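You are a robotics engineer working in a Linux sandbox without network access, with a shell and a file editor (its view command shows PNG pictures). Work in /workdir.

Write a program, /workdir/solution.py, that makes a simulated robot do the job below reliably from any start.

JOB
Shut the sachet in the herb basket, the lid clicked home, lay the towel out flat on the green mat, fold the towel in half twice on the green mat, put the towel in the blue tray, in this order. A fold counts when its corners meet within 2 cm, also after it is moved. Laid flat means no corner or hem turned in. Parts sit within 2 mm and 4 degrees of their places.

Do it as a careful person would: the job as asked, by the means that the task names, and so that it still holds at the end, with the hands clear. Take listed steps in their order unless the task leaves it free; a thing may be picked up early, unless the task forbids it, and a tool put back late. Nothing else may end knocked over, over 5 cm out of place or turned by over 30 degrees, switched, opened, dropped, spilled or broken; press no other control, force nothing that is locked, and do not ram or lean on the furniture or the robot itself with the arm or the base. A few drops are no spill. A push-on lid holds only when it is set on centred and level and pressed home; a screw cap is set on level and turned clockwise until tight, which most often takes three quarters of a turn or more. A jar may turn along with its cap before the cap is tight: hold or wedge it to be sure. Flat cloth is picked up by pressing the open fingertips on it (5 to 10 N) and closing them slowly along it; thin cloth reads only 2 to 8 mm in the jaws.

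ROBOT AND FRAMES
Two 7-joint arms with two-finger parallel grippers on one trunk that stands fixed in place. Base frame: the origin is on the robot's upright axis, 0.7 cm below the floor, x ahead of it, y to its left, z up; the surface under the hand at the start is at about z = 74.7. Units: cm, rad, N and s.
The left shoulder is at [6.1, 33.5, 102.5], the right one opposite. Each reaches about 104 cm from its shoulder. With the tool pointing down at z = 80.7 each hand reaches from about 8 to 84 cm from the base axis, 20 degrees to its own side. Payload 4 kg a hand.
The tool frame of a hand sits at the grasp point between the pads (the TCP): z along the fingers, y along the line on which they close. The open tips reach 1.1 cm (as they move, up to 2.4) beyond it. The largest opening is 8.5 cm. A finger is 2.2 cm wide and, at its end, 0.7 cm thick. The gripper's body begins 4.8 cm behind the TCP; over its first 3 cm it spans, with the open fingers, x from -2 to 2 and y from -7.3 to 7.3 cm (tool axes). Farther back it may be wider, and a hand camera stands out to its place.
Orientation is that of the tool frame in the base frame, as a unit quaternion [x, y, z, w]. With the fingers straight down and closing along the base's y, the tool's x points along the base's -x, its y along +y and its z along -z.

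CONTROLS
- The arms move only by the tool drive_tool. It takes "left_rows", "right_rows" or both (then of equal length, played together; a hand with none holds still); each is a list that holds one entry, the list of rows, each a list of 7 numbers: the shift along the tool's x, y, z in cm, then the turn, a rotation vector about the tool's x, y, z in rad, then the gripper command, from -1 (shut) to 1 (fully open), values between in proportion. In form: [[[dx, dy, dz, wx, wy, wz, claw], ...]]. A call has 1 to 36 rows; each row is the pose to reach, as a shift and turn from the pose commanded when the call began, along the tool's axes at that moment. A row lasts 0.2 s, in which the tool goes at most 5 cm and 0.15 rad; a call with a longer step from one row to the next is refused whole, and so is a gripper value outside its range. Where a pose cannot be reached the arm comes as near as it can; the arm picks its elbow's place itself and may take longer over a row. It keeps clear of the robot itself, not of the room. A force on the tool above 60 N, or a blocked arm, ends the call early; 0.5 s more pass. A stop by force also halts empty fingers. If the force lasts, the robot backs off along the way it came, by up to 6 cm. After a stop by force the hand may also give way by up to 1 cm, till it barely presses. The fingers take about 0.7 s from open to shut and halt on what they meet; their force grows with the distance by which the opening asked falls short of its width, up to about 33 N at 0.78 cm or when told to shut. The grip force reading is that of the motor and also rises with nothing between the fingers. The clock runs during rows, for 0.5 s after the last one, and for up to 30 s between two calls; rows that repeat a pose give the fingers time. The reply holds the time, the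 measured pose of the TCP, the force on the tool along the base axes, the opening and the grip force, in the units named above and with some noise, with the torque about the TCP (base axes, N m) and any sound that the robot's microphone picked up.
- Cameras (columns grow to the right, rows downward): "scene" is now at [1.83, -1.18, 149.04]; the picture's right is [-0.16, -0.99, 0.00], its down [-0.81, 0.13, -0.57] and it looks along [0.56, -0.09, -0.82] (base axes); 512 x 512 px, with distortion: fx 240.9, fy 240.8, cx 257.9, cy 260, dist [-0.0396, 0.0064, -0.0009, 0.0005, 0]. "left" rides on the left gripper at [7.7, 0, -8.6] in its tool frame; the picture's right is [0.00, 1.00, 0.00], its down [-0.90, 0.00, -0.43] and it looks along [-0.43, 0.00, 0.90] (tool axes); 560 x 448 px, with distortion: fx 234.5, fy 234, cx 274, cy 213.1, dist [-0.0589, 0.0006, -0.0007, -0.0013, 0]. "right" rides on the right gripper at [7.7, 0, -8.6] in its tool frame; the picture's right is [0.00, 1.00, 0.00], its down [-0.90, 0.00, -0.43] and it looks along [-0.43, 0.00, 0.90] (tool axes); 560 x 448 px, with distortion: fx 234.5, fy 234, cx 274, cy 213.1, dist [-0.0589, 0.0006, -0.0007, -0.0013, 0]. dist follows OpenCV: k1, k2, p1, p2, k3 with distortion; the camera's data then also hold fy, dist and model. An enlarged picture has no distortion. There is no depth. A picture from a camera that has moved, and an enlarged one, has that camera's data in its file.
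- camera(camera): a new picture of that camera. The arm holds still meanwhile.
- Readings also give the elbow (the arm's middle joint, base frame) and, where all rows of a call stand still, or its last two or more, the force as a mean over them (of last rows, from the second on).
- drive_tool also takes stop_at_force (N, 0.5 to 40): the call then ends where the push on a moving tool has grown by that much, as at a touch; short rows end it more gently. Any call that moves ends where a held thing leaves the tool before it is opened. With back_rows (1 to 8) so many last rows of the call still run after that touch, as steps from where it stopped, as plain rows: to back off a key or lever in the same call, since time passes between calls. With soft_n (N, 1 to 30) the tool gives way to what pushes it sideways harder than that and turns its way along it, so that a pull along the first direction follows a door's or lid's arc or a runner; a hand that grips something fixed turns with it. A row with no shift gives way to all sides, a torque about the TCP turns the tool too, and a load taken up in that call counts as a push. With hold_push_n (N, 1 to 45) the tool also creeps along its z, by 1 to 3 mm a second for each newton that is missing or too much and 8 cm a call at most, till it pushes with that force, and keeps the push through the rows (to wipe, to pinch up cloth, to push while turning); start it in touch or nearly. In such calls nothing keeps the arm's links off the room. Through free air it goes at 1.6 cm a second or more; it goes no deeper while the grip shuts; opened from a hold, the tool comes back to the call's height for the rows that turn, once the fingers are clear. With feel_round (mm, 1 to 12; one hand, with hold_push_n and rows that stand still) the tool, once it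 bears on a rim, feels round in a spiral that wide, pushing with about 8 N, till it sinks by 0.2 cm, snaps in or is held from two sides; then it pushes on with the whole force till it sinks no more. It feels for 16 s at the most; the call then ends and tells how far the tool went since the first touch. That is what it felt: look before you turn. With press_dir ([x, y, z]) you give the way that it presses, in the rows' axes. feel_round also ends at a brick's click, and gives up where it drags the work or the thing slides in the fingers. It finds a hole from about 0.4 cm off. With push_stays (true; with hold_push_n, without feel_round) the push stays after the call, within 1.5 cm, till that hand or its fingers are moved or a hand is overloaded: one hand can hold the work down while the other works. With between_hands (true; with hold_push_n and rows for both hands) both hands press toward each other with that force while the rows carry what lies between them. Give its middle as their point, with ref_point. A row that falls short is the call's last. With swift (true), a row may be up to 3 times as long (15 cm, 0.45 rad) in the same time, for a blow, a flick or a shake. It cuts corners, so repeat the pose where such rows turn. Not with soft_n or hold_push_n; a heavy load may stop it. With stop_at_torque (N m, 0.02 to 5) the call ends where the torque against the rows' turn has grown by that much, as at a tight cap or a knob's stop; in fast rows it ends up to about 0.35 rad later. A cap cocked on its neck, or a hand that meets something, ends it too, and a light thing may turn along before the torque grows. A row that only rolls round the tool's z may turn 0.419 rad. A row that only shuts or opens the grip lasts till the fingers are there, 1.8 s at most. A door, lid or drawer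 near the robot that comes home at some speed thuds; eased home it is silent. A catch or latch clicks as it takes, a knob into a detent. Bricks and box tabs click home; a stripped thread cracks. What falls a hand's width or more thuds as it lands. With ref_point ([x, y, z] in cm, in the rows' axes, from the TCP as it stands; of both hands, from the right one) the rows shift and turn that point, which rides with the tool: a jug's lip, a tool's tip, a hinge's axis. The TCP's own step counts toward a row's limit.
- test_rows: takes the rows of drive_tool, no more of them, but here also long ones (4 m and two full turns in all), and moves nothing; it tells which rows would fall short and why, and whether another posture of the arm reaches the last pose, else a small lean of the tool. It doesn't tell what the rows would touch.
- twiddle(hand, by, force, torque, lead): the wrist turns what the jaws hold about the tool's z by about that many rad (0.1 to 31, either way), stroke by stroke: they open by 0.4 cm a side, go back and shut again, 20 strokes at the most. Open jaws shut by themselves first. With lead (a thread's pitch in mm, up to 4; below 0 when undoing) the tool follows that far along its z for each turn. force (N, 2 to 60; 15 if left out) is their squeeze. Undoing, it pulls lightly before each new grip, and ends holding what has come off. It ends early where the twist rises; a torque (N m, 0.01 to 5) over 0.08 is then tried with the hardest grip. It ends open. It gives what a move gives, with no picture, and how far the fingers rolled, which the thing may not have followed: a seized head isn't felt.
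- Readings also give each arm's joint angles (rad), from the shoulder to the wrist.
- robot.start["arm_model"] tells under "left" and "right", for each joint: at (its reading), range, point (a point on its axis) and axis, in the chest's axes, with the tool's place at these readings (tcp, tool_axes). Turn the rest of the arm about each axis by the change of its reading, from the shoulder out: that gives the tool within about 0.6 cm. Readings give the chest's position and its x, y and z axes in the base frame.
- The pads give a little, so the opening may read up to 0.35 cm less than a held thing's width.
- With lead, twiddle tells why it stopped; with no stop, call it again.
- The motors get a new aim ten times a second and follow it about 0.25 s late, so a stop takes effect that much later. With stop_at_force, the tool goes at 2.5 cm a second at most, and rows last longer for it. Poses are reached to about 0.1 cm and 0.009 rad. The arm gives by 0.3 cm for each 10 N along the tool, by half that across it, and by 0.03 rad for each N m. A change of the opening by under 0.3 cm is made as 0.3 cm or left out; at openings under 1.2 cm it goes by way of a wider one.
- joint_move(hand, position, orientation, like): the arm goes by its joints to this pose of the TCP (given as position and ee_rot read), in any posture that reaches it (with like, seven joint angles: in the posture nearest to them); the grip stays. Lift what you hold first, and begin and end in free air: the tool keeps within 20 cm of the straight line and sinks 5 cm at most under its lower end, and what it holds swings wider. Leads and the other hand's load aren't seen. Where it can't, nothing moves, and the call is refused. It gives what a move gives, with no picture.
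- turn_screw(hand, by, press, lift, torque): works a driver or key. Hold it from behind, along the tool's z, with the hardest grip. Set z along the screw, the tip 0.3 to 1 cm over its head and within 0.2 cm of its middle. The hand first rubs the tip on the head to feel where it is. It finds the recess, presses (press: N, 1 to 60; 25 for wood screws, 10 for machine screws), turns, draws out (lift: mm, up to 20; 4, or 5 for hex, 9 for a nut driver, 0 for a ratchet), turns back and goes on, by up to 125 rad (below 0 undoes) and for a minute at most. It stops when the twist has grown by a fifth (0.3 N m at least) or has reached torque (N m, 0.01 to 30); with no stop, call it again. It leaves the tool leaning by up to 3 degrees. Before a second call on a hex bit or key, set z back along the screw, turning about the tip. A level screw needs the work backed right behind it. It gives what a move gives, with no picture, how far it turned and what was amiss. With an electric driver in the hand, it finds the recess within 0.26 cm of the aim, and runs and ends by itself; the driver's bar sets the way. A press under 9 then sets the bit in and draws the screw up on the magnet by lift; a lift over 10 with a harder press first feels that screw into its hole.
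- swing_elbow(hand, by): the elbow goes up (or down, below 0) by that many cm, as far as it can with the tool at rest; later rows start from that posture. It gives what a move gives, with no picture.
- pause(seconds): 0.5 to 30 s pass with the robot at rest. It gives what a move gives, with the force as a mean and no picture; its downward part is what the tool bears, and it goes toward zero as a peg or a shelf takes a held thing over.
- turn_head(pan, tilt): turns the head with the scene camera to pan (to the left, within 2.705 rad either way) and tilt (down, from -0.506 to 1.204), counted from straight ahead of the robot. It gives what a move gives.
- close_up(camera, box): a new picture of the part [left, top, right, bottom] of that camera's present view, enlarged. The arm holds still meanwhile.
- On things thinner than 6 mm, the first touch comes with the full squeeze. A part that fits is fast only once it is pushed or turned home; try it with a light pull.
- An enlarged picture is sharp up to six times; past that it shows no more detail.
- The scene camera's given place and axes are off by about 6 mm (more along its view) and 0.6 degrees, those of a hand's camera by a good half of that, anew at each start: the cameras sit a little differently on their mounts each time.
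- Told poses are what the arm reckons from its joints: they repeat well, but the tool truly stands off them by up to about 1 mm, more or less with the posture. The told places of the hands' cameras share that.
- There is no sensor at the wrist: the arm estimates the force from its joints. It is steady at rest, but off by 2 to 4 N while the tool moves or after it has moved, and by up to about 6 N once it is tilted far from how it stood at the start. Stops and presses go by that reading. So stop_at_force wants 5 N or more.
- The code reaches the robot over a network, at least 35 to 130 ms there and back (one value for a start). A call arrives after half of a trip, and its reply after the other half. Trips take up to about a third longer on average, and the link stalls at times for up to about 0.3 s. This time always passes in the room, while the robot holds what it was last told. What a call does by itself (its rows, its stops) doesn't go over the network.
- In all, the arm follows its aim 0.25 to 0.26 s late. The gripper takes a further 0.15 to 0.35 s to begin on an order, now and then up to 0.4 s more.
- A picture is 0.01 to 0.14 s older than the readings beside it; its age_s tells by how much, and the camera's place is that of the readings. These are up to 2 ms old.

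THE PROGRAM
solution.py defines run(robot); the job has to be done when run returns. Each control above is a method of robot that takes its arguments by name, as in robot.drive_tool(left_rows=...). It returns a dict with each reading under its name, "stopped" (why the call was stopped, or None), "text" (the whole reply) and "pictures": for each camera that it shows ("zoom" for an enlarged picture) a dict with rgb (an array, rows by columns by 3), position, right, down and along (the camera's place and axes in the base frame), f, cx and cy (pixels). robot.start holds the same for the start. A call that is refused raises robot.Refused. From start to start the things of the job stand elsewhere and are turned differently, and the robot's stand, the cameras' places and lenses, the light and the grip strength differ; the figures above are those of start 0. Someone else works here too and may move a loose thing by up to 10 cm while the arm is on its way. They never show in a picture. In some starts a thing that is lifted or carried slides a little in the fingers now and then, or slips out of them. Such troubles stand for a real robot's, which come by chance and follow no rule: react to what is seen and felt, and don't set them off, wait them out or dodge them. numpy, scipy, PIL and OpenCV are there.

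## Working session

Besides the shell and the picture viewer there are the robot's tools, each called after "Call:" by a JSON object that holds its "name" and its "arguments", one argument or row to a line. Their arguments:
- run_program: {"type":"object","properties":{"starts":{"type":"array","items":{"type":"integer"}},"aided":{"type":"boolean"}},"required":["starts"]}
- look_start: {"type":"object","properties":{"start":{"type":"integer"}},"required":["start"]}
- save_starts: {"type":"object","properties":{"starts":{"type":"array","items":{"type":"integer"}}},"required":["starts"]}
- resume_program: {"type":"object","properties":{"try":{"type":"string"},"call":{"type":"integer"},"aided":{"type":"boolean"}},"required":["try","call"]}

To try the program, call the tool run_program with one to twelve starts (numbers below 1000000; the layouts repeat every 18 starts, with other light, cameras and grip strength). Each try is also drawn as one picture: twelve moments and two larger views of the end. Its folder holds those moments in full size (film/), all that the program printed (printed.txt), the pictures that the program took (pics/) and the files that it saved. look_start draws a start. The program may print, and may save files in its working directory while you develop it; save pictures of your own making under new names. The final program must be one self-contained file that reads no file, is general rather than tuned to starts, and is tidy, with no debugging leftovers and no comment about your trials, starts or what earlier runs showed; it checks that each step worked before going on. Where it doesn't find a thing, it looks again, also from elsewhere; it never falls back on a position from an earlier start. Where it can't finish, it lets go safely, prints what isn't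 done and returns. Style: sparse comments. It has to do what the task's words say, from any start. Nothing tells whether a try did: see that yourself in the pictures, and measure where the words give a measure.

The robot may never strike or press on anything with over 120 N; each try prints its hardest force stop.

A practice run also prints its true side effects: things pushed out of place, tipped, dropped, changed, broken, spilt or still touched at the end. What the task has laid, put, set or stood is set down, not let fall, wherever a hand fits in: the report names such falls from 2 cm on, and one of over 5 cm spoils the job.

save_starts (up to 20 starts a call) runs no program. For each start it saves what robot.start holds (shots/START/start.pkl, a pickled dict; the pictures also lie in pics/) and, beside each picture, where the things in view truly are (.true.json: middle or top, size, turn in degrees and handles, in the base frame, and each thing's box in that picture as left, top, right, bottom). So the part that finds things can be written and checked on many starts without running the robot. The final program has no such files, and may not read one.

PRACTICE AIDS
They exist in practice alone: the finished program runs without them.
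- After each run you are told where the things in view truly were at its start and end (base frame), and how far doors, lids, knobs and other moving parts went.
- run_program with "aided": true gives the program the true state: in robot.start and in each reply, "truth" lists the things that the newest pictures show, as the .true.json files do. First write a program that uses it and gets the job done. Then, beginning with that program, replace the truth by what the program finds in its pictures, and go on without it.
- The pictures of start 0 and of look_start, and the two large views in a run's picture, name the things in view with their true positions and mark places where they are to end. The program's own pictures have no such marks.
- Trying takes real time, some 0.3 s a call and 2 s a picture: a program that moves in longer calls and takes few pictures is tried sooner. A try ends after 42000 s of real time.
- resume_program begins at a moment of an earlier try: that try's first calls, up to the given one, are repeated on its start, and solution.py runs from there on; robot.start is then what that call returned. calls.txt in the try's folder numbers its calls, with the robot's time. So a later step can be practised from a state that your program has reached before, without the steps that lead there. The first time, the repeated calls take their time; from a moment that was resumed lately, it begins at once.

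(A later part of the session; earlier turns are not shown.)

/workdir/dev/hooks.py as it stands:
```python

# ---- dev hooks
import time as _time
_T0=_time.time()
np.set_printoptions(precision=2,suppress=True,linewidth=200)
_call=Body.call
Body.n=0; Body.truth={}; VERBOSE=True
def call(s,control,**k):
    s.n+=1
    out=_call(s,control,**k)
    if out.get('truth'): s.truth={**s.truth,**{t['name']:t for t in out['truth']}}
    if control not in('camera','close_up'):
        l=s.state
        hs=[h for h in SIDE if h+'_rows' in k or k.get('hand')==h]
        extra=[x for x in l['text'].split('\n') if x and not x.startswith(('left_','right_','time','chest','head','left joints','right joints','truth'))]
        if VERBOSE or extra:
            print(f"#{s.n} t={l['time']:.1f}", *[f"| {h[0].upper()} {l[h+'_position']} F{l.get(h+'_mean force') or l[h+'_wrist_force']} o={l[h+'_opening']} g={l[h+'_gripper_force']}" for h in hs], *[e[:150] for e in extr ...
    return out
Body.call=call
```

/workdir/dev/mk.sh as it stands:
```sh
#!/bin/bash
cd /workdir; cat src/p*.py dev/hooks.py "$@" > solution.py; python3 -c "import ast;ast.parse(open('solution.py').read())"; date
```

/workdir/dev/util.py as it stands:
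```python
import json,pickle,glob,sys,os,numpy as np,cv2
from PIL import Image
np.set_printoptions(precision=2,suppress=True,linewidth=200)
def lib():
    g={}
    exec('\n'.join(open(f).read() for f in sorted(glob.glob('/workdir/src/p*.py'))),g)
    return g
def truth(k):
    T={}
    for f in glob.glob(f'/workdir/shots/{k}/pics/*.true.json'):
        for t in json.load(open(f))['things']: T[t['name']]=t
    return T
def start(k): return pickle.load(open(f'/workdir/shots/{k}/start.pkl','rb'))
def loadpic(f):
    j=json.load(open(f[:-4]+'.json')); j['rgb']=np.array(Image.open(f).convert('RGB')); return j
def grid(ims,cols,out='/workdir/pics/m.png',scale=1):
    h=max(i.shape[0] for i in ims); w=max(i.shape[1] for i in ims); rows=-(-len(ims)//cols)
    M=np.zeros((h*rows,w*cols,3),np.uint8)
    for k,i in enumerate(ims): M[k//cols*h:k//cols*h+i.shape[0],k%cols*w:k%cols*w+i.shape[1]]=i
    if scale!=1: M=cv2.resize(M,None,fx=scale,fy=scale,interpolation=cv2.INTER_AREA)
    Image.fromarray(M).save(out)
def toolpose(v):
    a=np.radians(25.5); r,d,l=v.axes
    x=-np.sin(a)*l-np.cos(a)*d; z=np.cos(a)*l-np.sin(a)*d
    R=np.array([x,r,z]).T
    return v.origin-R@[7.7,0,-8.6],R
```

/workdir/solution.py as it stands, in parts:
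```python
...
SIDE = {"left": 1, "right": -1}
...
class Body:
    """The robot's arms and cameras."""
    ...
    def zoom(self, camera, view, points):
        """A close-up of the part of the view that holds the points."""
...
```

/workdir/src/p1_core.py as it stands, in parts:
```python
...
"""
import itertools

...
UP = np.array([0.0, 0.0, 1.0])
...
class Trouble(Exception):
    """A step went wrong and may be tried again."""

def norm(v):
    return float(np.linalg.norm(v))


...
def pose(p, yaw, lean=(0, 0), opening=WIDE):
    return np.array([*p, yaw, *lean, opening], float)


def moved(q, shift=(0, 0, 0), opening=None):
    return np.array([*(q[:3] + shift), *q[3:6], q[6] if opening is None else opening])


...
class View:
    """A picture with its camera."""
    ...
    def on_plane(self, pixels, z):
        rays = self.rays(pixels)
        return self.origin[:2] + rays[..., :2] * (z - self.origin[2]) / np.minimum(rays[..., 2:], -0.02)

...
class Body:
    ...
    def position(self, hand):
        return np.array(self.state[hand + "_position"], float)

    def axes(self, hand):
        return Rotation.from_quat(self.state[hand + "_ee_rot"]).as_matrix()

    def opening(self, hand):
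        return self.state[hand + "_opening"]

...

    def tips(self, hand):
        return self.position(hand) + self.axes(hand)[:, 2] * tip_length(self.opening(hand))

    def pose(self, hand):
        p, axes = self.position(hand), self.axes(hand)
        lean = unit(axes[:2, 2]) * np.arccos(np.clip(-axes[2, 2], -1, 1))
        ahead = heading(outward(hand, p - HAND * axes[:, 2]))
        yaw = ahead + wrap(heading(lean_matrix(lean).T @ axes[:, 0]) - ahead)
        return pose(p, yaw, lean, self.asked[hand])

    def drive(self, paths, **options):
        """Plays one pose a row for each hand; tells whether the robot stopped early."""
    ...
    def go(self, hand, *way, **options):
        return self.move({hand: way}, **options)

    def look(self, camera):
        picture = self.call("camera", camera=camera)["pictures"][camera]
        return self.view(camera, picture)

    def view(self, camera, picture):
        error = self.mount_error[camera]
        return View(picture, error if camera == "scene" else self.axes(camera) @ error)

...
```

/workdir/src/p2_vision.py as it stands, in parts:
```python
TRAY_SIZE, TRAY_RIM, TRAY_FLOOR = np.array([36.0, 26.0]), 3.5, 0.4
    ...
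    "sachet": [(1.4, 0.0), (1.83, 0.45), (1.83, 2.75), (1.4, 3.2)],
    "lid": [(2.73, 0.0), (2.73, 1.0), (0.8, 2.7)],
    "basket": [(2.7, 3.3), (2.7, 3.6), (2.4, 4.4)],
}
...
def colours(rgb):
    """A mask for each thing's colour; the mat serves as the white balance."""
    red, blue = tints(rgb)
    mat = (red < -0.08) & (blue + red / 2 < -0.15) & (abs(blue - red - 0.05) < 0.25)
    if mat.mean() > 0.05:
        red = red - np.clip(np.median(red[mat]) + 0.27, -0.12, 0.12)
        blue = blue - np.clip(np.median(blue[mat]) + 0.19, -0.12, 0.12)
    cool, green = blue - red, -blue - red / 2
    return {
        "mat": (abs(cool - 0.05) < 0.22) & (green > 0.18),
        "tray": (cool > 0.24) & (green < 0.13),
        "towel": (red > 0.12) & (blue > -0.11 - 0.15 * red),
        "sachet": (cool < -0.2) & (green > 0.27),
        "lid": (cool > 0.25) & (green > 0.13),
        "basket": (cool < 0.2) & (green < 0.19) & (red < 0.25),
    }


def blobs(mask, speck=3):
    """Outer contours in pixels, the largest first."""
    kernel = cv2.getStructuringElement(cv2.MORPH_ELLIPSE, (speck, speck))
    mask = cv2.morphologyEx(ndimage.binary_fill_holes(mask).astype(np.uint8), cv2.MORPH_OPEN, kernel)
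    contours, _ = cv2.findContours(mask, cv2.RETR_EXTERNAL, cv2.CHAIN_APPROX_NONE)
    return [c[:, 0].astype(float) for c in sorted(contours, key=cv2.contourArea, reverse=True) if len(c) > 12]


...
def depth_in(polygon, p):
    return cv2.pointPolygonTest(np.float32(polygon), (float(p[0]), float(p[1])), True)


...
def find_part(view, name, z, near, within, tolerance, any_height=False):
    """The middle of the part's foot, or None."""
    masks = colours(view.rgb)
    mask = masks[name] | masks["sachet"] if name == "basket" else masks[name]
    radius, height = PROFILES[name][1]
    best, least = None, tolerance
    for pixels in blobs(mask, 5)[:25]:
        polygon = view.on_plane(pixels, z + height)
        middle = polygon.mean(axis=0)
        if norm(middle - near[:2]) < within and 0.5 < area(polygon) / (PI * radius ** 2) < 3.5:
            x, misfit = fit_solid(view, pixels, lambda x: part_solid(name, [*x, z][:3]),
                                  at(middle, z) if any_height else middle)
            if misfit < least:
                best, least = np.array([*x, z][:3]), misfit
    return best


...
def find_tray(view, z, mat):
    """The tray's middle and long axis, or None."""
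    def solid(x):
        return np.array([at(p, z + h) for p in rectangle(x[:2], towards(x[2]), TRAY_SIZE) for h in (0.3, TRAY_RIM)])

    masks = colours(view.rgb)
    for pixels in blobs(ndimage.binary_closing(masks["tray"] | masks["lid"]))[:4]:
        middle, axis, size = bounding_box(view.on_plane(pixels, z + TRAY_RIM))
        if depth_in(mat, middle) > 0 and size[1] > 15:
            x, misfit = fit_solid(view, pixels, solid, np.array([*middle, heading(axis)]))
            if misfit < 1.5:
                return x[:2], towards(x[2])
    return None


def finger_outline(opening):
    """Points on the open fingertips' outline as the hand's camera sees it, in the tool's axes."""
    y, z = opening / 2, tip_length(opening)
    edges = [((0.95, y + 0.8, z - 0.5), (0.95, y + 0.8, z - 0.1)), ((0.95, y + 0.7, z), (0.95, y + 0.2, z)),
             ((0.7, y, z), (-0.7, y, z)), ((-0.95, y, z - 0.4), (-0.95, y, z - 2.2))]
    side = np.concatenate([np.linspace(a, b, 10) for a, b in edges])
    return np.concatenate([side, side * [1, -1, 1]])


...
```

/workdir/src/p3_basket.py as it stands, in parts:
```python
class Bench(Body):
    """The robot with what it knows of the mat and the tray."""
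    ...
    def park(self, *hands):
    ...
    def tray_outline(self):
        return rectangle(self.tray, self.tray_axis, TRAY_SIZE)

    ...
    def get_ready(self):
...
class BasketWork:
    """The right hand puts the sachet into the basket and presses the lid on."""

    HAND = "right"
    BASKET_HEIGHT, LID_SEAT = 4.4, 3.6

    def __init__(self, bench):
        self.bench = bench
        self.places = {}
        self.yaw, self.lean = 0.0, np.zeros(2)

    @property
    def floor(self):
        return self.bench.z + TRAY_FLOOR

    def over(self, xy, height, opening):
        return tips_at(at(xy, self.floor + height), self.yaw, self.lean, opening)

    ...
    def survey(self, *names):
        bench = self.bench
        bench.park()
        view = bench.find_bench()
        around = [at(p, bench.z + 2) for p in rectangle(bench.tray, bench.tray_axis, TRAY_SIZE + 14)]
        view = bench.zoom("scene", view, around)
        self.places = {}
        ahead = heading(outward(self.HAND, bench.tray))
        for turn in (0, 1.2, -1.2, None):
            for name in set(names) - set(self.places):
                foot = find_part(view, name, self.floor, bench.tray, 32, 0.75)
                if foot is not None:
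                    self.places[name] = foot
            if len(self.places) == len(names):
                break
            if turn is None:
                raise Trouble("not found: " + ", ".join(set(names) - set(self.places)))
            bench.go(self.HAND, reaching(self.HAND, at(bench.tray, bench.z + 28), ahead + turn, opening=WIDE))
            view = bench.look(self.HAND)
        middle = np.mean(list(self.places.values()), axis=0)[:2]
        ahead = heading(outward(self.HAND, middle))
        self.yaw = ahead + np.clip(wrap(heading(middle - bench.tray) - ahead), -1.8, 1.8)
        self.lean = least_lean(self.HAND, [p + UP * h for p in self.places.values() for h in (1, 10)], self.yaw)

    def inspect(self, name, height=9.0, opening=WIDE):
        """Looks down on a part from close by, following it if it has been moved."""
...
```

```bash
cd /workdir && cat > dev/masks.py <<'EOF'
import sys; sys.path.insert(0,'dev')
from util import *
globals().update(lib())
C={'mat':(0,90,0),'tray':(0,0,200),'basket':(160,160,160),'towel':(255,0,160),'sachet':(220,220,0),'lid':(0,255,255)}
ims=[];ms=[]
for f in sys.argv[2:]:
    v=View(loadpic(f)); m=colours(v.rgb); o=np.zeros_like(v.rgb)
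    for n,c in C.items(): o[m[n]]=c
    ims.append(v.rgb); ms.append(o)
grid(ims+ms,len(ims),scale=float(sys.argv[1]))
EOF
ls runs/030_start5/pics/*.png runs/030_start10/pics/*.png | xargs -n1 basename | tr '\n' ' '; python3 dev/masks.py 0.65 $(ls runs/030_start5/pics/*right.png | tail -2) $(ls runs/030_start10/pics/*zoom.png | tail -1) $(ls runs/030_start10/pics/*right.png | tail -1)
```

```text
000_left.png 000_right.png 000_scene.png 005_scene.png 010_left.png 011_zoom.png 018_right.png 019_zoom.png 022_scene.png 023_zoom.png 025_right.png 028_right.png 030_right.png 032_right.png 000_left.png 000_right.png 000_scene.png 005_scene.png 010_left.png 011_zoom.png 018_right.png 019_zoom.png 021_scene.png 022_zoom.png 024_right.png 027_right.png 029_right.png 031_right.png 
```

View /workdir/pics/m.png

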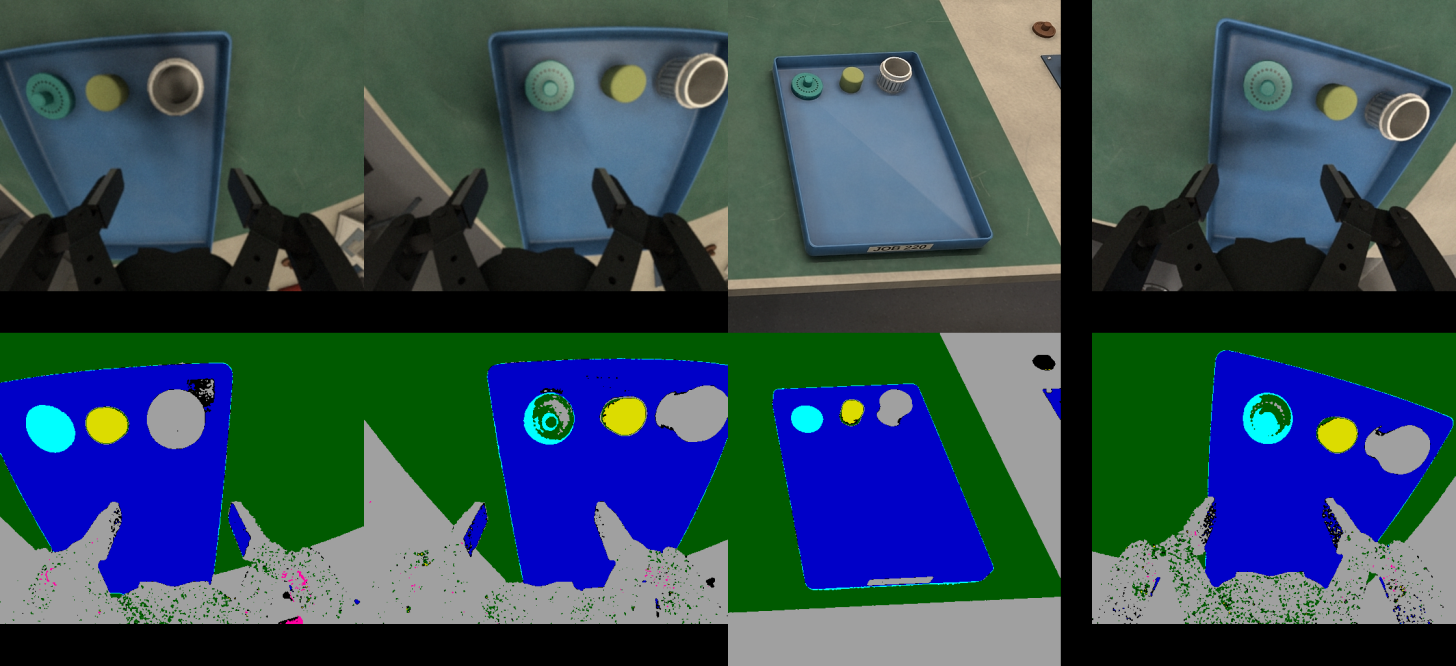

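```bash
cd /workdir && python3 - <<'EOF'
s=open('src/p2_vision.py').read()
s=s.replace('''    "lid": [(2.73, 0.0), (2.73, 1.0), (0.8, 2.7)],
    "basket": [(2.7, 3.3), (2.7, 3.6), (2.4, 4.4)],''','''    "lid": [(2.8, 0.0), (2.8, 1.0), (0.8, 2.7)],
    "basket": [(2.15, 0.0), (2.77, 3.3), (2.77, 3.6), (2.45, 4.4)],''')
s=s.replace('''        "sachet": (cool < -0.2) & (green > 0.27),
        "lid": (cool > 0.25) & (green > 0.13),
        "basket": (cool < 0.2) & (green < 0.19) & (red < 0.25),
    }
''','''        "olive": (cool < -0.17) & (green > 0.22),
        "teal": (cool > 0.25) & (green > 0.13),
        "greenish": (cool > -0.1) & (green > 0.1) & (red < -0.1),
        "grey": (cool < 0.2) & (green < 0.19) & (red < 0.25),
        "not blue": cool < 0.07,
    }


def part_masks(name, masks):
    """Several masks for a part, as glare or its background may spoil one."""
    return {"sachet": [masks["olive"]], "lid": [masks["teal"], masks["greenish"]],
            "basket": [masks["grey"], masks["grey"] & masks["not blue"], masks["not blue"]]}[name]
''')
s=s.replace('''    mask = cv2.morphologyEx(ndimage.binary_fill_holes(mask).astype(np.uint8), cv2.MORPH_OPEN, kernel)
    contours, _ = cv2.findContours(mask, cv2.RETR_EXTERNAL, cv2.CHAIN_APPROX_NONE)
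    return [c[:, 0].astype(float) for c in sorted(contours, key=cv2.contourArea, reverse=True) if len(c) > 12]''','''    mask = cv2.morphologyEx(cv2.medianBlur(np.uint8(mask), 3), cv2.MORPH_OPEN, kernel)
    contours, _ = cv2.findContours(mask, cv2.RETR_LIST, cv2.CHAIN_APPROX_NONE)
    outer = [c for c in contours if cv2.contourArea(c, True) < -20]
    return [c[:, 0].astype(float) for c in sorted(outer, key=cv2.contourArea, reverse=True)]''')
s=s.replace('''    masks = colours(view.rgb)
    mask = masks[name] | masks["sachet"] if name == "basket" else masks[name]
''','')
s=s.replace("    for pixels in blobs(mask, 5)[:25]:","    for pixels in itertools.chain(*(blobs(mask, 5)[:25] for mask in part_masks(name, colours(view.rgb)))):")
s=s.replace('masks["tray"] | masks["lid"]','masks["tray"] | masks["teal"]')
s=s.replace('''    masks = colours(view.rgb)
    polygons = [view.on_plane(p, z) for p in blobs(masks["mat"], 5)[:6]]''','''    polygons = [view.on_plane(p, z) for p in blobs(colours(view.rgb)["mat"], 5)[:6]]''')
open('src/p2_vision.py','w').write(s)

s=open('src/p1_core.py').read()
s=s.replace('''    def look(self, camera):''','''    def grip(self, opening, *hands):
        self.drive({hand: [moved(self.pose(hand), opening=opening)] for hand in hands})

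    def look(self, camera):''')
open('src/p1_core.py','w').write(s)

s=open('src/p3_basket.py').read()
s+='''
    def take(self, name):
        """Picks a part up; gives how far its foot hangs below the fingertips."""
        bench, hand = self.bench, self.HAND
        height, width, squeeze = self.GRIPS[name]
        foot = self.inspect(name)
        level = min((0.0, self.LID_SEAT + 0.4), key=lambda h: abs(self.floor + h - foot[2]))
        if level == 0 and depth_in(bench.tray_outline(), foot) < 0:
            level = -TRAY_FLOOR
        grasp = moved(self.over(foot, level + height, width), opening=width + 2.2)
        bench.go(hand, moved(grasp, UP * 5), moved(grasp, UP * 2))
        if bench.go(hand, grasp, step=0.5, stop_at_force=12):
            raise Trouble(f"the fingers met something on their way to the {name}")
        self.put_back = grasp
        bench.grip(squeeze, hand)
        if bench.state[hand + "_gripper_force"] < 5:
            bench.grip(squeeze, hand)
        if abs(bench.opening(hand) - width) > 0.55:
            raise Trouble(f"the {name} isn't in the fingers")
        bench.go(hand, self.over(foot, height + self.BASKET_HEIGHT + 0.5 + level / 4, squeeze), step=2.5)

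    def bring_over_basket(self, name):
        height, _, squeeze = self.GRIPS[name]
        basket = self.inspect("basket", height + self.BASKET_HEIGHT + 1.2, squeeze)
        self.bench.go(self.HAND, self.over(basket, height + self.BASKET_HEIGHT + 1.2, squeeze), step=2.5)
        return basket

    def sachet_is_in(self):
        basket = self.inspect("basket")
        sachet = find_part(self.view, "sachet", self.floor + 0.4, basket, 1.2, 0.3, any_height=True)
        return sachet is not None and sachet[2] < basket[2] + 1.7

    def insert_sachet(self):
        bench, hand = self.bench, self.HAND
        self.survey("basket")
        if self.tried and self.sachet_is_in():
            return
        self.tried = True
        self.survey("sachet", "basket")
        self.take("sachet")
        basket = self.bring_over_basket("sachet")
        low = self.over(basket, self.BASKET_HEIGHT + 0.15, bench.asked[hand])
        if bench.go(hand, low, step=0.4, stop_at_force=7) and bench.position(hand)[2] > low[2] + 1.2:
            raise Trouble("the sachet didn't go into the basket")
        self.let_go(basket, 5.0)
        if not self.sachet_is_in():
            raise Trouble("the sachet isn't in the basket")

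    def shut_lid(self):
        bench, hand = self.bench, self.HAND
        basket = self.places["basket"]
        self.survey("lid")
        self.places["basket"] = basket
        self.choose_attitude()
        self.take("lid")
        basket = self.bring_over_basket("lid")
        home = self.over(basket, self.LID_SEAT + self.GRIPS["lid"][0], 0)
        bench.go(hand, moved(home, -UP * 0.8), step=0.25, stop_at_force=7)
        presses = [{"hold_push_n": 22}, {"hold_push_n": 35, "feel_round": 4}, {"hold_push_n": 45}]
        on_rim = bench.position(hand)[2] > home[2] + 0.45
        for press in presses[on_rim:]:
            if bench.heard("snap", "click") or bench.opening(hand) < 1:
                break
            bench.drive({hand: [bench.pose(hand)] * 8}, press_dir=(-bench.axes(hand)[2]).tolist(), **press)
        if not bench.heard("snap", "click"):
            raise Trouble("the lid didn't click")
        self.let_go(bench.tips(hand), 4.0)

    def let_go(self, xy, opening):
        self.bench.go(self.HAND, moved(self.bench.pose(self.HAND), opening=opening), self.over(xy, 9, opening))
        self.put_back = None

    def recover(self):
        """Sets a held part back where it stood and lifts the hand."""
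        bench, hand = self.bench, self.HAND
        now = bench.pose(hand)
        bench.go(hand, moved(now, UP * max(0.0, self.floor + 8.5 - bench.tips(hand)[2])))
        if self.put_back is not None and bench.opening(hand) > max(now[6] + 0.3, 1.0):
            place = moved(self.put_back, opening=now[6])
            bench.go(hand, at_height(place, bench.position(hand)[2]))
            bench.go(hand, place, step=0.5, stop_at_force=7)
            self.let_go(bench.tips(hand), self.put_back[6])

    def run(self):
        persist(self.insert_sachet, self.recover, 5)
        persist(self.shut_lid, self.recover, 5)
'''
s=s.replace('''        """Picks a part up; gives how far its foot hangs below the fingertips."""
''','')
s=s.replace('''    BASKET_HEIGHT, LID_SEAT = 4.4, 3.6
''','''    BASKET_HEIGHT, LID_SEAT = 4.4, 3.6
    GRIPS = {"sachet": (2.25, 3.15, 2.4), "lid": (1.45, 1.6, 0.0)}  # height of the tips, width, opening asked
''')
s=s.replace('''        self.yaw, self.lean = 0.0, np.zeros(2)
''','''        self.yaw, self.lean = 0.0, np.zeros(2)
        self.view = self.put_back = None
        self.tried = False
''')
s=s.replace('''            view = bench.look(self.HAND)
        middle =''','''            view = bench.look(self.HAND)
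        self.choose_attitude()

    def choose_attitude(self):
        middle =''')
s=s.replace("at_height(place, bench.position(hand)[2])","moved(place, UP * (bench.position(hand)[2] - place[2]))")
open('src/p3_basket.py','w').write(s)

s=open('src/p1_core.py').read()
s=s.replace('''def norm(v):''','''def persist(step, recover, times):
    for left in range(times - 1, -1, -1):
        try:
            return step()
        except Trouble as trouble:
            if not left:
                raise
            print(f"{trouble}; trying again")
        with contextlib.suppress(Trouble):
            recover()


def norm(v):''',1).replace("import itertools","import contextlib\nimport itertools")
s=s.replace('''    def tips(self, hand):''','''    def heard(self, *sounds):
        return any(line.startswith("heard") and sound in line
                   for line in self.state["text"].splitlines() for sound in sounds)

    def tips(self, hand):''')
open('src/p1_core.py','w').write(s)
EOF
cat > dev/b4.py <<'EOF'
VERBOSE=False
def run(robot):
    b=Bench(robot); b.get_ready()
    print('z',round(b.z,2),b.mount_error['left'],b.mount_error['right'])
    w=BasketWork(b); w.run()
    print(w.places); w.inspect
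    b.look('right')
EOF
sed -i 's/e\[:150\]/e.replace("the force on the tool changed by as much as was asked","FORCE").split("; the commanded")[0][:130]/' dev/hooks.py
dev/mk.sh dev/b4.py
```

```text
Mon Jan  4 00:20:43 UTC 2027
```

Call:
{"name": "run_program", "arguments": {
  "starts": [19,23,28,33]
}}

```text
start 19: the program crashed; ended at 40 s after 17 calls; force stops 0; side effects: none; picture: runs/031_start19/film.png
truly, at the start (base frame, cm): herb sachet middle [33.9, -28.2, 76.3], turned 101.0 degrees; basket lid middle [35.7, -35.8, 76.1], turned 101.0 degrees; towel middle [43.0, 25.1, 76.4], its own corners [[53.8, 22.5, 74.7], [47.9, 16.4, 74.6], [45.1, 18.1, 76.2], [43.7, 36.5, 74.6]], 27% lying open; green mat top [61.9, -2.5, 74.3], turned -92.0 degrees; return tray top [46.7, -25.9, 74.7], turned 101.0 degrees; blue tray middle [46.7, -25.9, 76.1], turned 101.0 degrees; herb basket middle [32.3, -21.0, 76.9], turned 101.0 degrees
truly, at the end (base frame, cm): herb sachet middle [33.9, -28.2, 76.3], turned 101.0 degrees; basket lid middle [35.7, -35.8, 76.1], turned 101.0 degrees; towel middle [43.0, 25.1, 76.4], its own corners [[53.8, 22.5, 74.7], [47.9, 16.4, 74.6], [45.1, 18.1, 76.2], [43.7, 36.5, 74.6]], 27% lying open; green mat top [61.9, -2.5, 74.3], turned -92.0 degrees; return tray top [46.7, -25.9, 74.7], turned 101.0 degrees; herb basket middle [32.3, -21.0, 76.9], turned 101.0 degrees; blue tray middle [46.7, -25.9, 76.1], turned 101.0 degrees; pump head middle [54.6, -80.0, 81.1], turned -92.0 degrees
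#5 t=21.1 | L [31.96, 5.03, 76.72] F[0.9, -0.7, 2.2] o=0.0 g=26.0 stopped in row 13 (left hand): FORCE
#11 t=33.9 | R [32.12, -4.02, 76.73] F[0.0, -0.4, 0.8] o=0.0 g=27.8 stopped in row 13 (right hand): FORCE
z 74.33 [ 0.42 -0.03  0.18] [ 0.34  0.13 -0.26]
Traceback (most recent call last):
  File "solution.py", line 672, in run
    w=BasketWork(b); w.run()
                     ~~~~~^^
  File "solution.py", line 647, in run
    persist(self.insert_sachet, self.recover, 5)
    ~~~~~~~^^^^^^^^^^^^^^^^^^^^^^^^^^^^^^^^^^^^^
  File "solution.py", line 30, in persist
    return step()
  File "solution.py", line 597, in insert_sachet
    self.survey("basket")
    ~~~~~~~~~~~^^^^^^^^^^
  File "solution.py", line 543, in survey
    self.choose_attitude()
    ~~~~~~~~~~~~~~~~~~~~^^
  File "solution.py", line 548, in choose_attitude
    self.yaw = ahead + np.clip(wrap(heading(middle - bench.tray) - ahead), -1.8, 1.8)
                                                     ^^^^^
NameError: name 'bench' is not defined. Did you mean: 'self.bench'?

start 23: the program crashed; ended at 39 s after 17 calls; force stops 0; side effects: none; picture: runs/031_start23/film.png
truly, at the start (base frame, cm): herb sachet middle [65.0, -36.1, 76.5], turned -7.0 degrees; basket lid middle [57.3, -35.3, 76.3], turned -7.0 degrees; towel middle [41.6, 4.1, 76.8], its own corners [[51.3, 8.1, 75.5], [48.9, -1.1, 74.8], [48.0, 0.7, 77.6], [35.2, 16.4, 75.2]], 24% lying open; green mat top [70.6, -17.7, 74.5], turned -76.0 degrees; return tray top [63.2, -48.9, 74.9], turned -7.0 degrees; blue tray middle [63.2, -48.9, 76.3], turned -7.0 degrees; herb basket middle [72.4, -36.8, 77.1], turned -7.0 degrees
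truly, at the end (base frame, cm): herb sachet middle [65.0, -36.1, 76.5], turned -7.0 degrees; basket lid middle [57.3, -35.3, 76.3], turned -7.0 degrees; towel middle [41.6, 4.1, 76.8], its own corners [[51.3, 8.1, 75.5], [48.9, -1.1, 74.8], [48.0, 0.7, 77.6], [35.2, 16.4, 75.2]], 24% lying open; green mat top [70.6, -17.7, 74.5], turned -76.0 degrees; return tray top [63.2, -48.9, 74.9], turned -7.0 degrees; blue tray middle [63.2, -48.9, 76.3], turned -7.0 degrees
#5 t=22.3 | L [55.03, 21.06, 76.91] F[0.2, -2.0, 1.5] o=0.0 g=22.0 stopped in row 14 (left hand): FORCE
#11 t=33.6 | R [42.04, -25.04, 76.91] F[-0.1, 1.6, -0.3] o=0.0 g=23.6 stopped in row 13 (right hand): FORCE
z 74.51 [ 0.09 -0.19 -0.58] [-0.01  0.2  -0.29]
Traceback (most recent call last):
  File "solution.py", line 672, in run
    w=BasketWork(b); w.run()
                     ~~~~~^^
  File "solution.py", line 647, in run
    persist(self.insert_sachet, self.recover, 5)
    ~~~~~~~^^^^^^^^^^^^^^^^^^^^^^^^^^^^^^^^^^^^^
  File "solution.py", line 30, in persist
    return step()
  File "solution.py", line 597, in insert_sachet
    self.survey("basket")
    ~~~~~~~~~~~^^^^^^^^^^
  File "solution.py", line 543, in survey
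    self.choose_attitude()
    ~~~~~~~~~~~~~~~~~~~~^^
  File "solution.py", line 548, in choose_attitude
    self.yaw = ahead + np.clip(wrap(heading(middle - bench.tray) - ahead), -1.8, 1.8)
                                                     ^^^^^
NameError: name 'bench' is not defined. Did you mean: 'self.bench'?

start 28: the program crashed; ended at 41 s after 17 calls; force stops 0; side effects: none; picture: runs/031_start28/film.png
truly, at the start (base frame, cm): herb sachet middle [68.1, -17.1, 75.2], turned -79.0 degrees; basket lid middle [66.4, -9.5, 75.0], turned -79.0 degrees; towel middle [49.7, 31.7, 75.5], its own corners [[61.1, 35.8, 73.5], [57.0, 25.4, 73.5], [54.9, 27.5, 75.3], [44.2, 45.5, 73.5]], 26% lying open; green mat top [67.7, 10.6, 73.2], turned -79.0 degrees; return tray top [55.3, -19.4, 73.6], turned -79.0 degrees; blue tray middle [55.3, -19.4, 75.0], turned -79.0 degrees; herb basket middle [69.8, -24.3, 75.8], turned -79.0 degrees
truly, at the end (base frame, cm): herb sachet middle [68.1, -17.1, 75.2], turned -79.0 degrees; basket lid middle [66.4, -9.5, 75.0], turned -79.0 degrees; towel middle [49.7, 31.7, 75.5], its own corners [[61.1, 35.8, 73.5], [57.0, 25.4, 73.5], [54.9, 27.5, 75.3], [44.2, 45.5, 73.5]], 26% lying open; green mat top [67.7, 10.6, 73.2], turned -79.0 degrees; return tray top [55.3, -19.4, 73.6], turned -79.0 degrees
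#5 t=22.3 | L [37.02, 16.96, 75.62] F[-0.3, -0.7, 2.6] o=0.0 g=18.0 stopped in row 18 (left hand): FORCE
#11 t=34.2 | R [41.06, -0.06, 75.64] F[-1.5, -0.8, 1.8] o=0.0 g=19.1 stopped in row 12 (right hand): FORCE
z 73.24 [0.09 0.15 0.03] [ 0.22 -0.28 -0.29]
Traceback (most recent call last):
  File "solution.py", line 672, in run
    w=BasketWork(b); w.run()
                     ~~~~~^^
  File "solution.py", line 647, in run
    persist(self.insert_sachet, self.recover, 5)
    ~~~~~~~^^^^^^^^^^^^^^^^^^^^^^^^^^^^^^^^^^^^^
  File "solution.py", line 30, in persist
    return step()
  File "solution.py", line 597, in insert_sachet
    self.survey("basket")
    ~~~~~~~~~~~^^^^^^^^^^
  File "solution.py", line 543, in survey
    self.choose_attitude()
    ~~~~~~~~~~~~~~~~~~~~^^
  File "solution.py", line 548, in choose_attitude
    self.yaw = ahead + np.clip(wrap(heading(middle - bench.tray) - ahead), -1.8, 1.8)
                                                     ^^^^^
NameError: name 'bench' is not defined. Did you mean: 'self.bench'?

start 33: the program crashed; ended at 41 s after 17 calls; force stops 0; side effects: none; picture: runs/031_start33/film.png
truly, at the start (base frame, cm): herb sachet middle [35.4, -50.6, 75.8], turned 122.0 degrees; basket lid middle [39.7, -57.1, 75.6], turned 122.0 degrees; towel middle [50.2, 9.6, 75.9], its own corners [[61.2, 8.2, 74.1], [55.7, 1.6, 74.1], [52.6, 2.2, 75.4], [49.3, 23.2, 74.1]], 27% lying open; green mat top [62.4, -17.6, 73.8], turned -92.0 degrees; return tray top [46.6, -44.0, 74.2], turned 122.0 degrees; blue tray middle [46.6, -44.0, 75.6], turned 122.0 degrees; herb basket middle [31.3, -44.4, 76.4], turned 122.0 degrees
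truly, at the end (base frame, cm): herb sachet middle [35.4, -50.6, 75.8], turned 122.0 degrees; basket lid middle [39.7, -57.1, 75.6], turned 122.0 degrees; towel middle [50.2, 9.6, 75.9], its own corners [[61.2, 8.2, 74.1], [55.7, 1.6, 74.1], [52.6, 2.2, 75.4], [49.3, 23.2, 74.1]], 27% lying open; green mat top [62.4, -17.6, 73.8], turned -92.0 degrees; return tray top [46.6, -44.0, 74.2], turned 122.0 degrees; herb basket middle [31.3, -44.4, 76.4], turned 122.0 degrees; blue tray middle [46.6, -44.0, 75.6], turned 122.0 degrees
#5 t=22.6 | L [34.09, 0.11, 76.26] F[-1.1, 1.4, 1.3] o=0.0 g=32.9 stopped in row 15 (left hand): FORCE
#11 t=34.9 | R [37.02, -17.01, 76.25] F[0.0, -1.2, 1.6] o=0.0 g=33.3 stopped in row 13 (right hand): FORCE
z 73.85 [0.37 0.19 0.55] [ 0.36 -0.05 -0.11]
Traceback (most recent call last):
  File "solution.py", line 672, in run
    w=BasketWork(b); w.run()
                     ~~~~~^^
  File "solution.py", line 647, in run
    persist(self.insert_sachet, self.recover, 5)
    ~~~~~~~^^^^^^^^^^^^^^^^^^^^^^^^^^^^^^^^^^^^^
  File "solution.py", line 30, in persist
    return step()
  File "solution.py", line 597, in insert_sachet
    self.survey("basket")
    ~~~~~~~~~~~^^^^^^^^^^
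  File "solution.py", line 543, in survey
    self.choose_attitude()
    ~~~~~~~~~~~~~~~~~~~~^^
  File "solution.py", line 548, in choose_attitude
    self.yaw = ahead + np.clip(wrap(heading(middle - bench.tray) - ahead), -1.8, 1.8)
                                                     ^^^^^
NameError: name 'bench' is not defined. Did you mean: 'self.bench'?
```

```bash
cd /workdir && sed -i 's/heading(middle - bench.tray)/heading(middle - self.bench.tray)/' src/p3_basket.py && sed -i 's/(0.95, y/(0.83, y/g; s/(-0.95, y/(-1.07, y/g' src/p2_vision.py && cat > dev/lint.py <<'EOF'
import symtable,builtins,ast,sys,re
src=open('/workdir/solution.py').read()
top=symtable.symtable(src,'s','exec'); G={s.get_name() for s in top.get_symbols() if s.is_assigned() or s.is_imported()}|set(dir(builtins))
def walk(t):
    for s in t.get_symbols():
        if s.is_global() and s.is_referenced() and s.get_name() not in G: print('UNDEFINED',s.get_name(),'in',t.get_name(),t.get_lineno())
    for c in t.get_children(): walk(c)
walk(top)
T=ast.parse(src)
have={n.name for n in ast.walk(T) if isinstance(n,ast.FunctionDef)}|{n.attr for n in ast.walk(T) if isinstance(n,ast.Attribute) and isinstance(n.ctx,ast.Store)}|{n.id for c in ast.walk(T) if isinstance(c,ast.ClassDef) for b in c.body if isinstance(b,(ast.Assign,ast.AnnAssign)) for n in ast.walk(b) if isinstance(n,ast.Name)}
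for n in ast.walk(T):
    if isinstance(n,ast.Attribute) and (getattr(n.value,'id',None) in('self','bench') or getattr(n.value,'attr',None)=='bench') and n.attr not in have: print('NO ATTR',n.attr,n.lineno)
EOF
cat > dev/hooks.py <<'EOF'

# ---- dev hooks
import time as _time, traceback as _tb, builtins as _b
_T0=_time.time()
np.set_printoptions(precision=2,suppress=True,linewidth=200)
_LOG=open('log.txt','w',buffering=1)
def log(*a): _b.print(*a,file=_LOG)
def print(*a): _b.print(*a); log(*a)
_call=Body.call
Body.n=0; Body.truth={}; VERBOSE=False
def call(s,control,**k):
    s.n+=1
    out=_call(s,control,**k)
    if out.get('truth'): s.truth={**s.truth,**{t['name']:t for t in out['truth']}}
    if control not in('camera','close_up'):
        l=s.state
        hs=[h for h in SIDE if h+'_rows' in k or k.get('hand')==h]
        extra=[x.replace("the force on the tool changed by as much as was asked","FORCE").split("; the commanded")[0][:170] for x in l['text'].split('\n') if x and not x.startswith(('left_','right_','time','chest','head','left joints','right joints','truth'))]
        (print if VERBOSE or any('FORCE' not in e for e in extra) else log)(f"#{s.n} t={l['time']:.1f}", *[f"| {h[0].upper()} {l[h+'_position']} F{l.get(h+'_mean force') or l[h+'_wrist_force']} o={l[h+'_opening']} g={l[h+'_gripper_force']}" for h in hs], *extra)
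    else:
        t={t['name']:t for t in out.get('truth') or []}.get('towel')
        log(f"#{s.n} {control} {k['camera']}", (t['own_corners'],t['lies_open'],t['top_z']) if t else '')
    return out
Body.call=call
EOF
cat > dev/tail.py <<'EOF'

_run=run
def run(robot):
    try: _run(robot)
    except Exception as e:
        print('EXC',repr(e),[(f.name,f.lineno) for f in _tb.extract_tb(e.__traceback__)][-5:])
    print('real',round(_time.time()-_T0))
EOF
cat > dev/mk.sh <<'EOF'
#!/bin/bash
cd /workdir; cat src/p*.py dev/hooks.py "$@" dev/tail.py > solution.py; python3 dev/lint.py; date
EOF
python3 - <<'EOF'
s=open('/workdir/src/p3_basket.py').read()
s=s.replace('''        self.survey("basket")
        if self.tried and self.sachet_is_in():
            return
''','''        if self.tried:
            self.survey("basket")
            if self.sachet_is_in():
                return
''')
open('/workdir/src/p3_basket.py','w').write(s)
EOF
cat > dev/b4.py <<'EOF'
def run(robot):
    b=Bench(robot); b.get_ready()
    log('z',round(b.z,2),b.mount_error['left'],b.mount_error['right'])
    w=BasketWork(b); w.run()
    b.look('right')
    b.park(); v=b.look('scene'); c=b.truth['towel']['centre']; b.zoom('scene',v,[np.add(c,d) for d in itertools.product((-17,17),(-17,17),(0,))])
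EOF
dev/mk.sh dev/b4.py
```

```text
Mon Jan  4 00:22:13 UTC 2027
```

Call:
{"name": "run_program", "arguments": {
  "starts": [19,23,28,33],
  "aided": true
}}

```text
start 19: the program ran to its end; ended at 156 s after 90 calls; force stops 0; side effects: none; picture: runs/032_start19/film.png
truly, at the start (base frame, cm): herb sachet middle [33.9, -28.2, 76.3], turned 101.0 degrees; basket lid middle [35.7, -35.8, 76.1], turned 101.0 degrees; towel middle [43.0, 25.1, 76.4], its own corners [[53.8, 22.5, 74.7], [47.9, 16.4, 74.6], [45.1, 18.1, 76.2], [43.7, 36.5, 74.6]], 27% lying open; green mat top [61.9, -2.5, 74.3], turned -92.0 degrees; return tray top [46.7, -25.9, 74.7], turned 101.0 degrees; blue tray middle [46.7, -25.9, 76.1], turned 101.0 degrees; herb basket middle [32.3, -21.0, 76.9], turned 101.0 degrees
truly, at the end (base frame, cm): herb sachet middle [32.2, -21.0, 76.7], turned 93.0 degrees; basket lid middle [35.7, -35.8, 76.1], turned 101.0 degrees; towel middle [43.0, 25.1, 76.4], its own corners [[53.8, 22.5, 74.7], [47.9, 16.4, 74.6], [45.1, 18.1, 76.2], [43.7, 36.5, 74.6]], 27% lying open; green mat top [61.9, -2.5, 74.3], turned -92.0 degrees; return tray top [46.7, -25.9, 74.7], turned 101.0 degrees; herb basket middle [32.3, -21.0, 76.9], turned 101.0 degrees; blue tray middle [46.7, -25.9, 76.1], turned 101.0 degrees
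the sachet isn't in the fingers; trying again
the sachet isn't in the basket; trying again
the sachet isn't in the fingers; trying again
the sachet isn't in the fingers; trying again
EXC Trouble("the sachet isn't in the fingers") [('run', 677), ('run', 648), ('persist', 30), ('insert_sachet', 603), ('take', 581)]
real 151

start 23: the program ran to its end; ended at 144 s after 95 calls; force stops 0; side effects: herb basket is still touched; picture: runs/032_start23/film.png
truly, at the start (base frame, cm): herb sachet middle [65.0, -36.1, 76.5], turned -7.0 degrees; basket lid middle [57.3, -35.3, 76.3], turned -7.0 degrees; towel middle [41.6, 4.1, 76.8], its own corners [[51.3, 8.1, 75.5], [48.9, -1.1, 74.8], [48.0, 0.7, 77.6], [35.2, 16.4, 75.2]], 24% lying open; green mat top [70.6, -17.7, 74.5], turned -76.0 degrees; return tray top [63.2, -48.9, 74.9], turned -7.0 degrees; blue tray middle [63.2, -48.9, 76.3], turned -7.0 degrees; herb basket middle [72.4, -36.8, 77.1], turned -7.0 degrees
truly, at the end (base frame, cm): herb sachet middle [72.3, -36.8, 77.0], turned -7.0 degrees; basket lid middle [57.3, -35.3, 76.3], turned -7.0 degrees; towel middle [41.6, 4.1, 76.8], its own corners [[51.3, 8.1, 75.5], [48.9, -1.1, 74.8], [48.0, 0.7, 77.6], [35.2, 16.4, 75.2]], 24% lying open; green mat top [70.6, -17.7, 74.5], turned -76.0 degrees; return tray top [63.2, -48.9, 74.9], turned -7.0 degrees; herb basket middle [72.6, -36.8, 77.2], turned -7.0 degrees; blue tray middle [63.2, -48.9, 76.3], turned -7.0 degrees
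the sachet isn't in the fingers; trying again
the sachet isn't in the basket; trying again
the sachet isn't in the fingers; trying again
the sachet isn't in the fingers; trying again
EXC Trouble("the sachet isn't in the fingers") [('run', 677), ('run', 648), ('persist', 30), ('insert_sachet', 603), ('take', 581)]
real 143

start 28: the program ran to its end; ended at 162 s after 110 calls; force stops 0; side effects: none; picture: runs/032_start28/film.png
truly, at the start (base frame, cm): herb sachet middle [68.1, -17.1, 75.2], turned -79.0 degrees; basket lid middle [66.4, -9.5, 75.0], turned -79.0 degrees; towel middle [49.7, 31.7, 75.5], its own corners [[61.1, 35.8, 73.5], [57.0, 25.4, 73.5], [54.9, 27.5, 75.3], [44.2, 45.5, 73.5]], 26% lying open; green mat top [67.7, 10.6, 73.2], turned -79.0 degrees; return tray top [55.3, -19.4, 73.6], turned -79.0 degrees; blue tray middle [55.3, -19.4, 75.0], turned -79.0 degrees; herb basket middle [69.8, -24.3, 75.8], turned -79.0 degrees
truly, at the end (base frame, cm): herb sachet middle [69.8, -24.3, 75.6], turned -78.0 degrees; basket lid middle [66.4, -9.5, 75.0], turned -79.0 degrees; towel middle [49.7, 31.7, 75.5], its own corners [[61.1, 35.8, 73.5], [57.0, 25.4, 73.5], [54.9, 27.5, 75.3], [44.2, 45.5, 73.5]], 26% lying open; green mat top [67.7, 10.6, 73.2], turned -79.0 degrees; return tray top [55.3, -19.4, 73.6], turned -79.0 degrees; herb basket middle [69.8, -24.3, 75.8], turned -79.0 degrees; blue tray middle [55.3, -19.4, 75.0], turned -79.0 degrees; torn diaphragm middle [87.9, -54.7, 74.2], turned -79.0 degrees; knurled nut middle [78.2, -62.3, 82.3], turned -79.0 degrees; pump head middle [79.0, -66.5, 80.0], turned -79.0 degrees
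the sachet isn't in the basket; trying again
the sachet isn't in the fingers; trying again
the sachet isn't in the fingers; trying again
the sachet isn't in the fingers; trying again
EXC Trouble("the sachet isn't in the fingers") [('run', 677), ('run', 648), ('persist', 30), ('insert_sachet', 603), ('take', 581)]
real 159

start 33: the program ran to its end; ended at 143 s after 98 calls; force stops 0; side effects: none; picture: runs/032_start33/film.png
truly, at the start (base frame, cm): herb sachet middle [35.4, -50.6, 75.8], turned 122.0 degrees; basket lid middle [39.7, -57.1, 75.6], turned 122.0 degrees; towel middle [50.2, 9.6, 75.9], its own corners [[61.2, 8.2, 74.1], [55.7, 1.6, 74.1], [52.6, 2.2, 75.4], [49.3, 23.2, 74.1]], 27% lying open; green mat top [62.4, -17.6, 73.8], turned -92.0 degrees; return tray top [46.6, -44.0, 74.2], turned 122.0 degrees; blue tray middle [46.6, -44.0, 75.6], turned 122.0 degrees; herb basket middle [31.3, -44.4, 76.4], turned 122.0 degrees
truly, at the end (base frame, cm): herb sachet middle [31.4, -44.4, 76.2], turned 121.0 degrees; basket lid middle [39.7, -57.1, 75.6], turned 122.0 degrees; towel middle [50.2, 9.6, 75.9], its own corners [[61.2, 8.2, 74.1], [55.7, 1.6, 74.1], [52.6, 2.2, 75.4], [49.3, 23.2, 74.1]], 27% lying open; green mat top [62.4, -17.6, 73.8], turned -92.0 degrees; return tray top [46.6, -44.0, 74.2], turned 122.0 degrees; herb basket middle [31.3, -44.4, 76.4], turned 122.0 degrees; blue tray middle [46.6, -44.0, 75.6], turned 122.0 degrees
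the sachet isn't in the basket; trying again
the sachet isn't in the fingers; trying again
the sachet isn't in the fingers; trying again
the sachet isn't in the fingers; trying again
EXC Trouble("the sachet isn't in the fingers") [('run', 677), ('run', 648), ('persist', 30), ('insert_sachet', 603), ('take', 581)]
real 145
```

```bash
cd /workdir && ls runs/032_start19; for s in 19 23; do sed -n 14,24p runs/032_start$s/log.txt runs/032_start$s/*/log.txt 2>/dev/null | cut -c1-130; done; cat > /tmp/a.py <<'EOF'
import sys; sys.path.insert(0,'dev')
from util import *
globals().update(lib())
for s,B in ((28,(69.8,-24.3,73.6)),(33,(31.3,-44.4,74.2))):
  for f in sorted(glob.glob(f'runs/032_start{s}/pics/*right.png'))[2:6]:
    v=View(loadpic(f)); print(f,[find_part(v,n,B[2],np.array(B),3,0.5,True) for n in ('basket','sachet')])
EOF
python3 /tmp/a.py; python3 dev/masks.py 0.7 $(ls runs/032_start28/pics/*right.png | sed -n 4,5p) $(ls runs/032_start33/pics/*right.png | sed -n 5p)
```

```text
calls.txt
film
film.png
log.txt
pics
printed.txt
solution.py
#14 close_up right ([[53.8, 22.5, 74.7], [47.9, 16.4, 74.6], [45.1, 18.1, 76.2], [43.7, 36.5, 74.6]], 0.27, 80.6)
#15 t=40.5 | R [33.08, -50.05, 103.97] F[-0.2, 1.1, 0.3] o=8.53 g=0.0
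z 74.31 [ 0.31 -0.01  0.17] [ 0.23  0.09 -0.32]
#16 camera scene ([[53.8, 22.5, 74.7], [47.9, 16.4, 74.6], [45.1, 18.1, 76.2], [43.7, 36.5, 74.6]], 0.27, 80.6)
#17 close_up scene ([[53.8, 22.5, 74.7], [47.9, 16.4, 74.6], [45.1, 18.1, 76.2], [43.7, 36.5, 74.6]], 0.27, 80.6)
#18 t=45.0 | R [36.27, -32.79, 84.82] F[0.0, 0.0, 1.8] o=8.53 g=0.0
#19 camera right ([[53.8, 22.5, 74.7], [47.9, 16.4, 74.6], [45.1, 18.1, 76.2], [43.7, 36.5, 74.6]], 0.27, 80.6)
#20 t=46.3 | R [33.96, -28.4, 81.29] F[0.6, -0.9, 0.1] o=5.31 g=0.0
#21 t=47.9 | R [33.99, -28.41, 79.19] F[0.2, 1.1, -0.9] o=5.31 g=0.0
#22 t=49.1 | R [33.98, -28.41, 79.2] F[0.2, 1.1, -0.91] o=2.44 g=0.1
#23 t=49.9 | R [33.98, -28.41, 79.21] F[0.2, 1.1, -0.9] o=2.44 g=0.1
#14 close_up right ([[51.3, 8.1, 75.5], [48.9, -1.1, 74.8], [48.0, 0.7, 77.6], [35.2, 16.4, 75.2]], 0.24, 80.5)
#15 t=39.1 | R [33.24, -49.95, 104.09] F[-0.1, 2.0, 0.3] o=8.51 g=0.0
z 74.51 [-0.03 -0.19 -0.58] [-0.13  0.2  -0.29]
#16 camera scene ([[51.3, 8.1, 75.5], [48.9, -1.1, 74.8], [48.0, 0.7, 77.6], [35.2, 16.4, 75.2]], 0.24, 80.5)
#17 close_up scene ([[51.3, 8.1, 75.5], [48.9, -1.1, 74.8], [48.0, 0.7, 77.6], [35.2, 16.4, 75.2]], 0.24, 80.5)
#18 t=42.9 | R [62.21, -42.32, 85.02] F[-0.2, 0.3, -0.1] o=8.51 g=0.0
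#19 camera right ([[51.3, 8.1, 75.5], [48.9, -1.1, 74.8], [48.0, 0.7, 77.6], [35.2, 16.4, 75.2]], 0.24, 80.5)
#20 t=45.0 | R [64.87, -36.0, 81.51] F[0.6, 0.6, -0.3] o=5.33 g=0.0
#21 t=46.5 | R [64.89, -35.94, 79.39] F[-0.9, 0.1, 1.1] o=5.33 g=0.0
#22 t=47.9 | R [64.87, -35.93, 79.39] F[-0.71, -0.34, 0.71] o=2.45 g=0.0
#23 t=48.7 | R [64.87, -35.93, 79.38] F[-0.64, -0.47, 0.6] o=2.45 g=0.0
runs/032_start28/pics/025_right.png [array([ 69.56, -24.67,  72.97]), None]
runs/032_start28/pics/028_right.png [array([ 69.6 , -24.8 ,  72.86]), None]
runs/032_start28/pics/035_right.png [array([ 69.5 , -24.61,  72.93]), None]
runs/032_start28/pics/037_right.png [array([ 69.51, -24.63,  72.93]), None]
runs/032_start33/pics/025_right.png [array([ 31.48, -44.07,  73.85]), None]
runs/032_start33/pics/033_right.png [array([ 31.48, -44.15,  74.04]), None]
runs/032_start33/pics/039_right.png [array([ 31.5 , -44.19,  74.06]), array([ 31.48, -44.23,  76.63])]
runs/032_start33/pics/046_right.png [array([ 31.48, -44.18,  74.08]), array([ 31.52, -44.19,  76.6 ])]Traceback (most recent call last):
  File "/workdir/dev/masks.py", line 8, in <module>
    for n,c in C.items(): o[m[n]]=c
                            ~^^^
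KeyError: 'basket'
```

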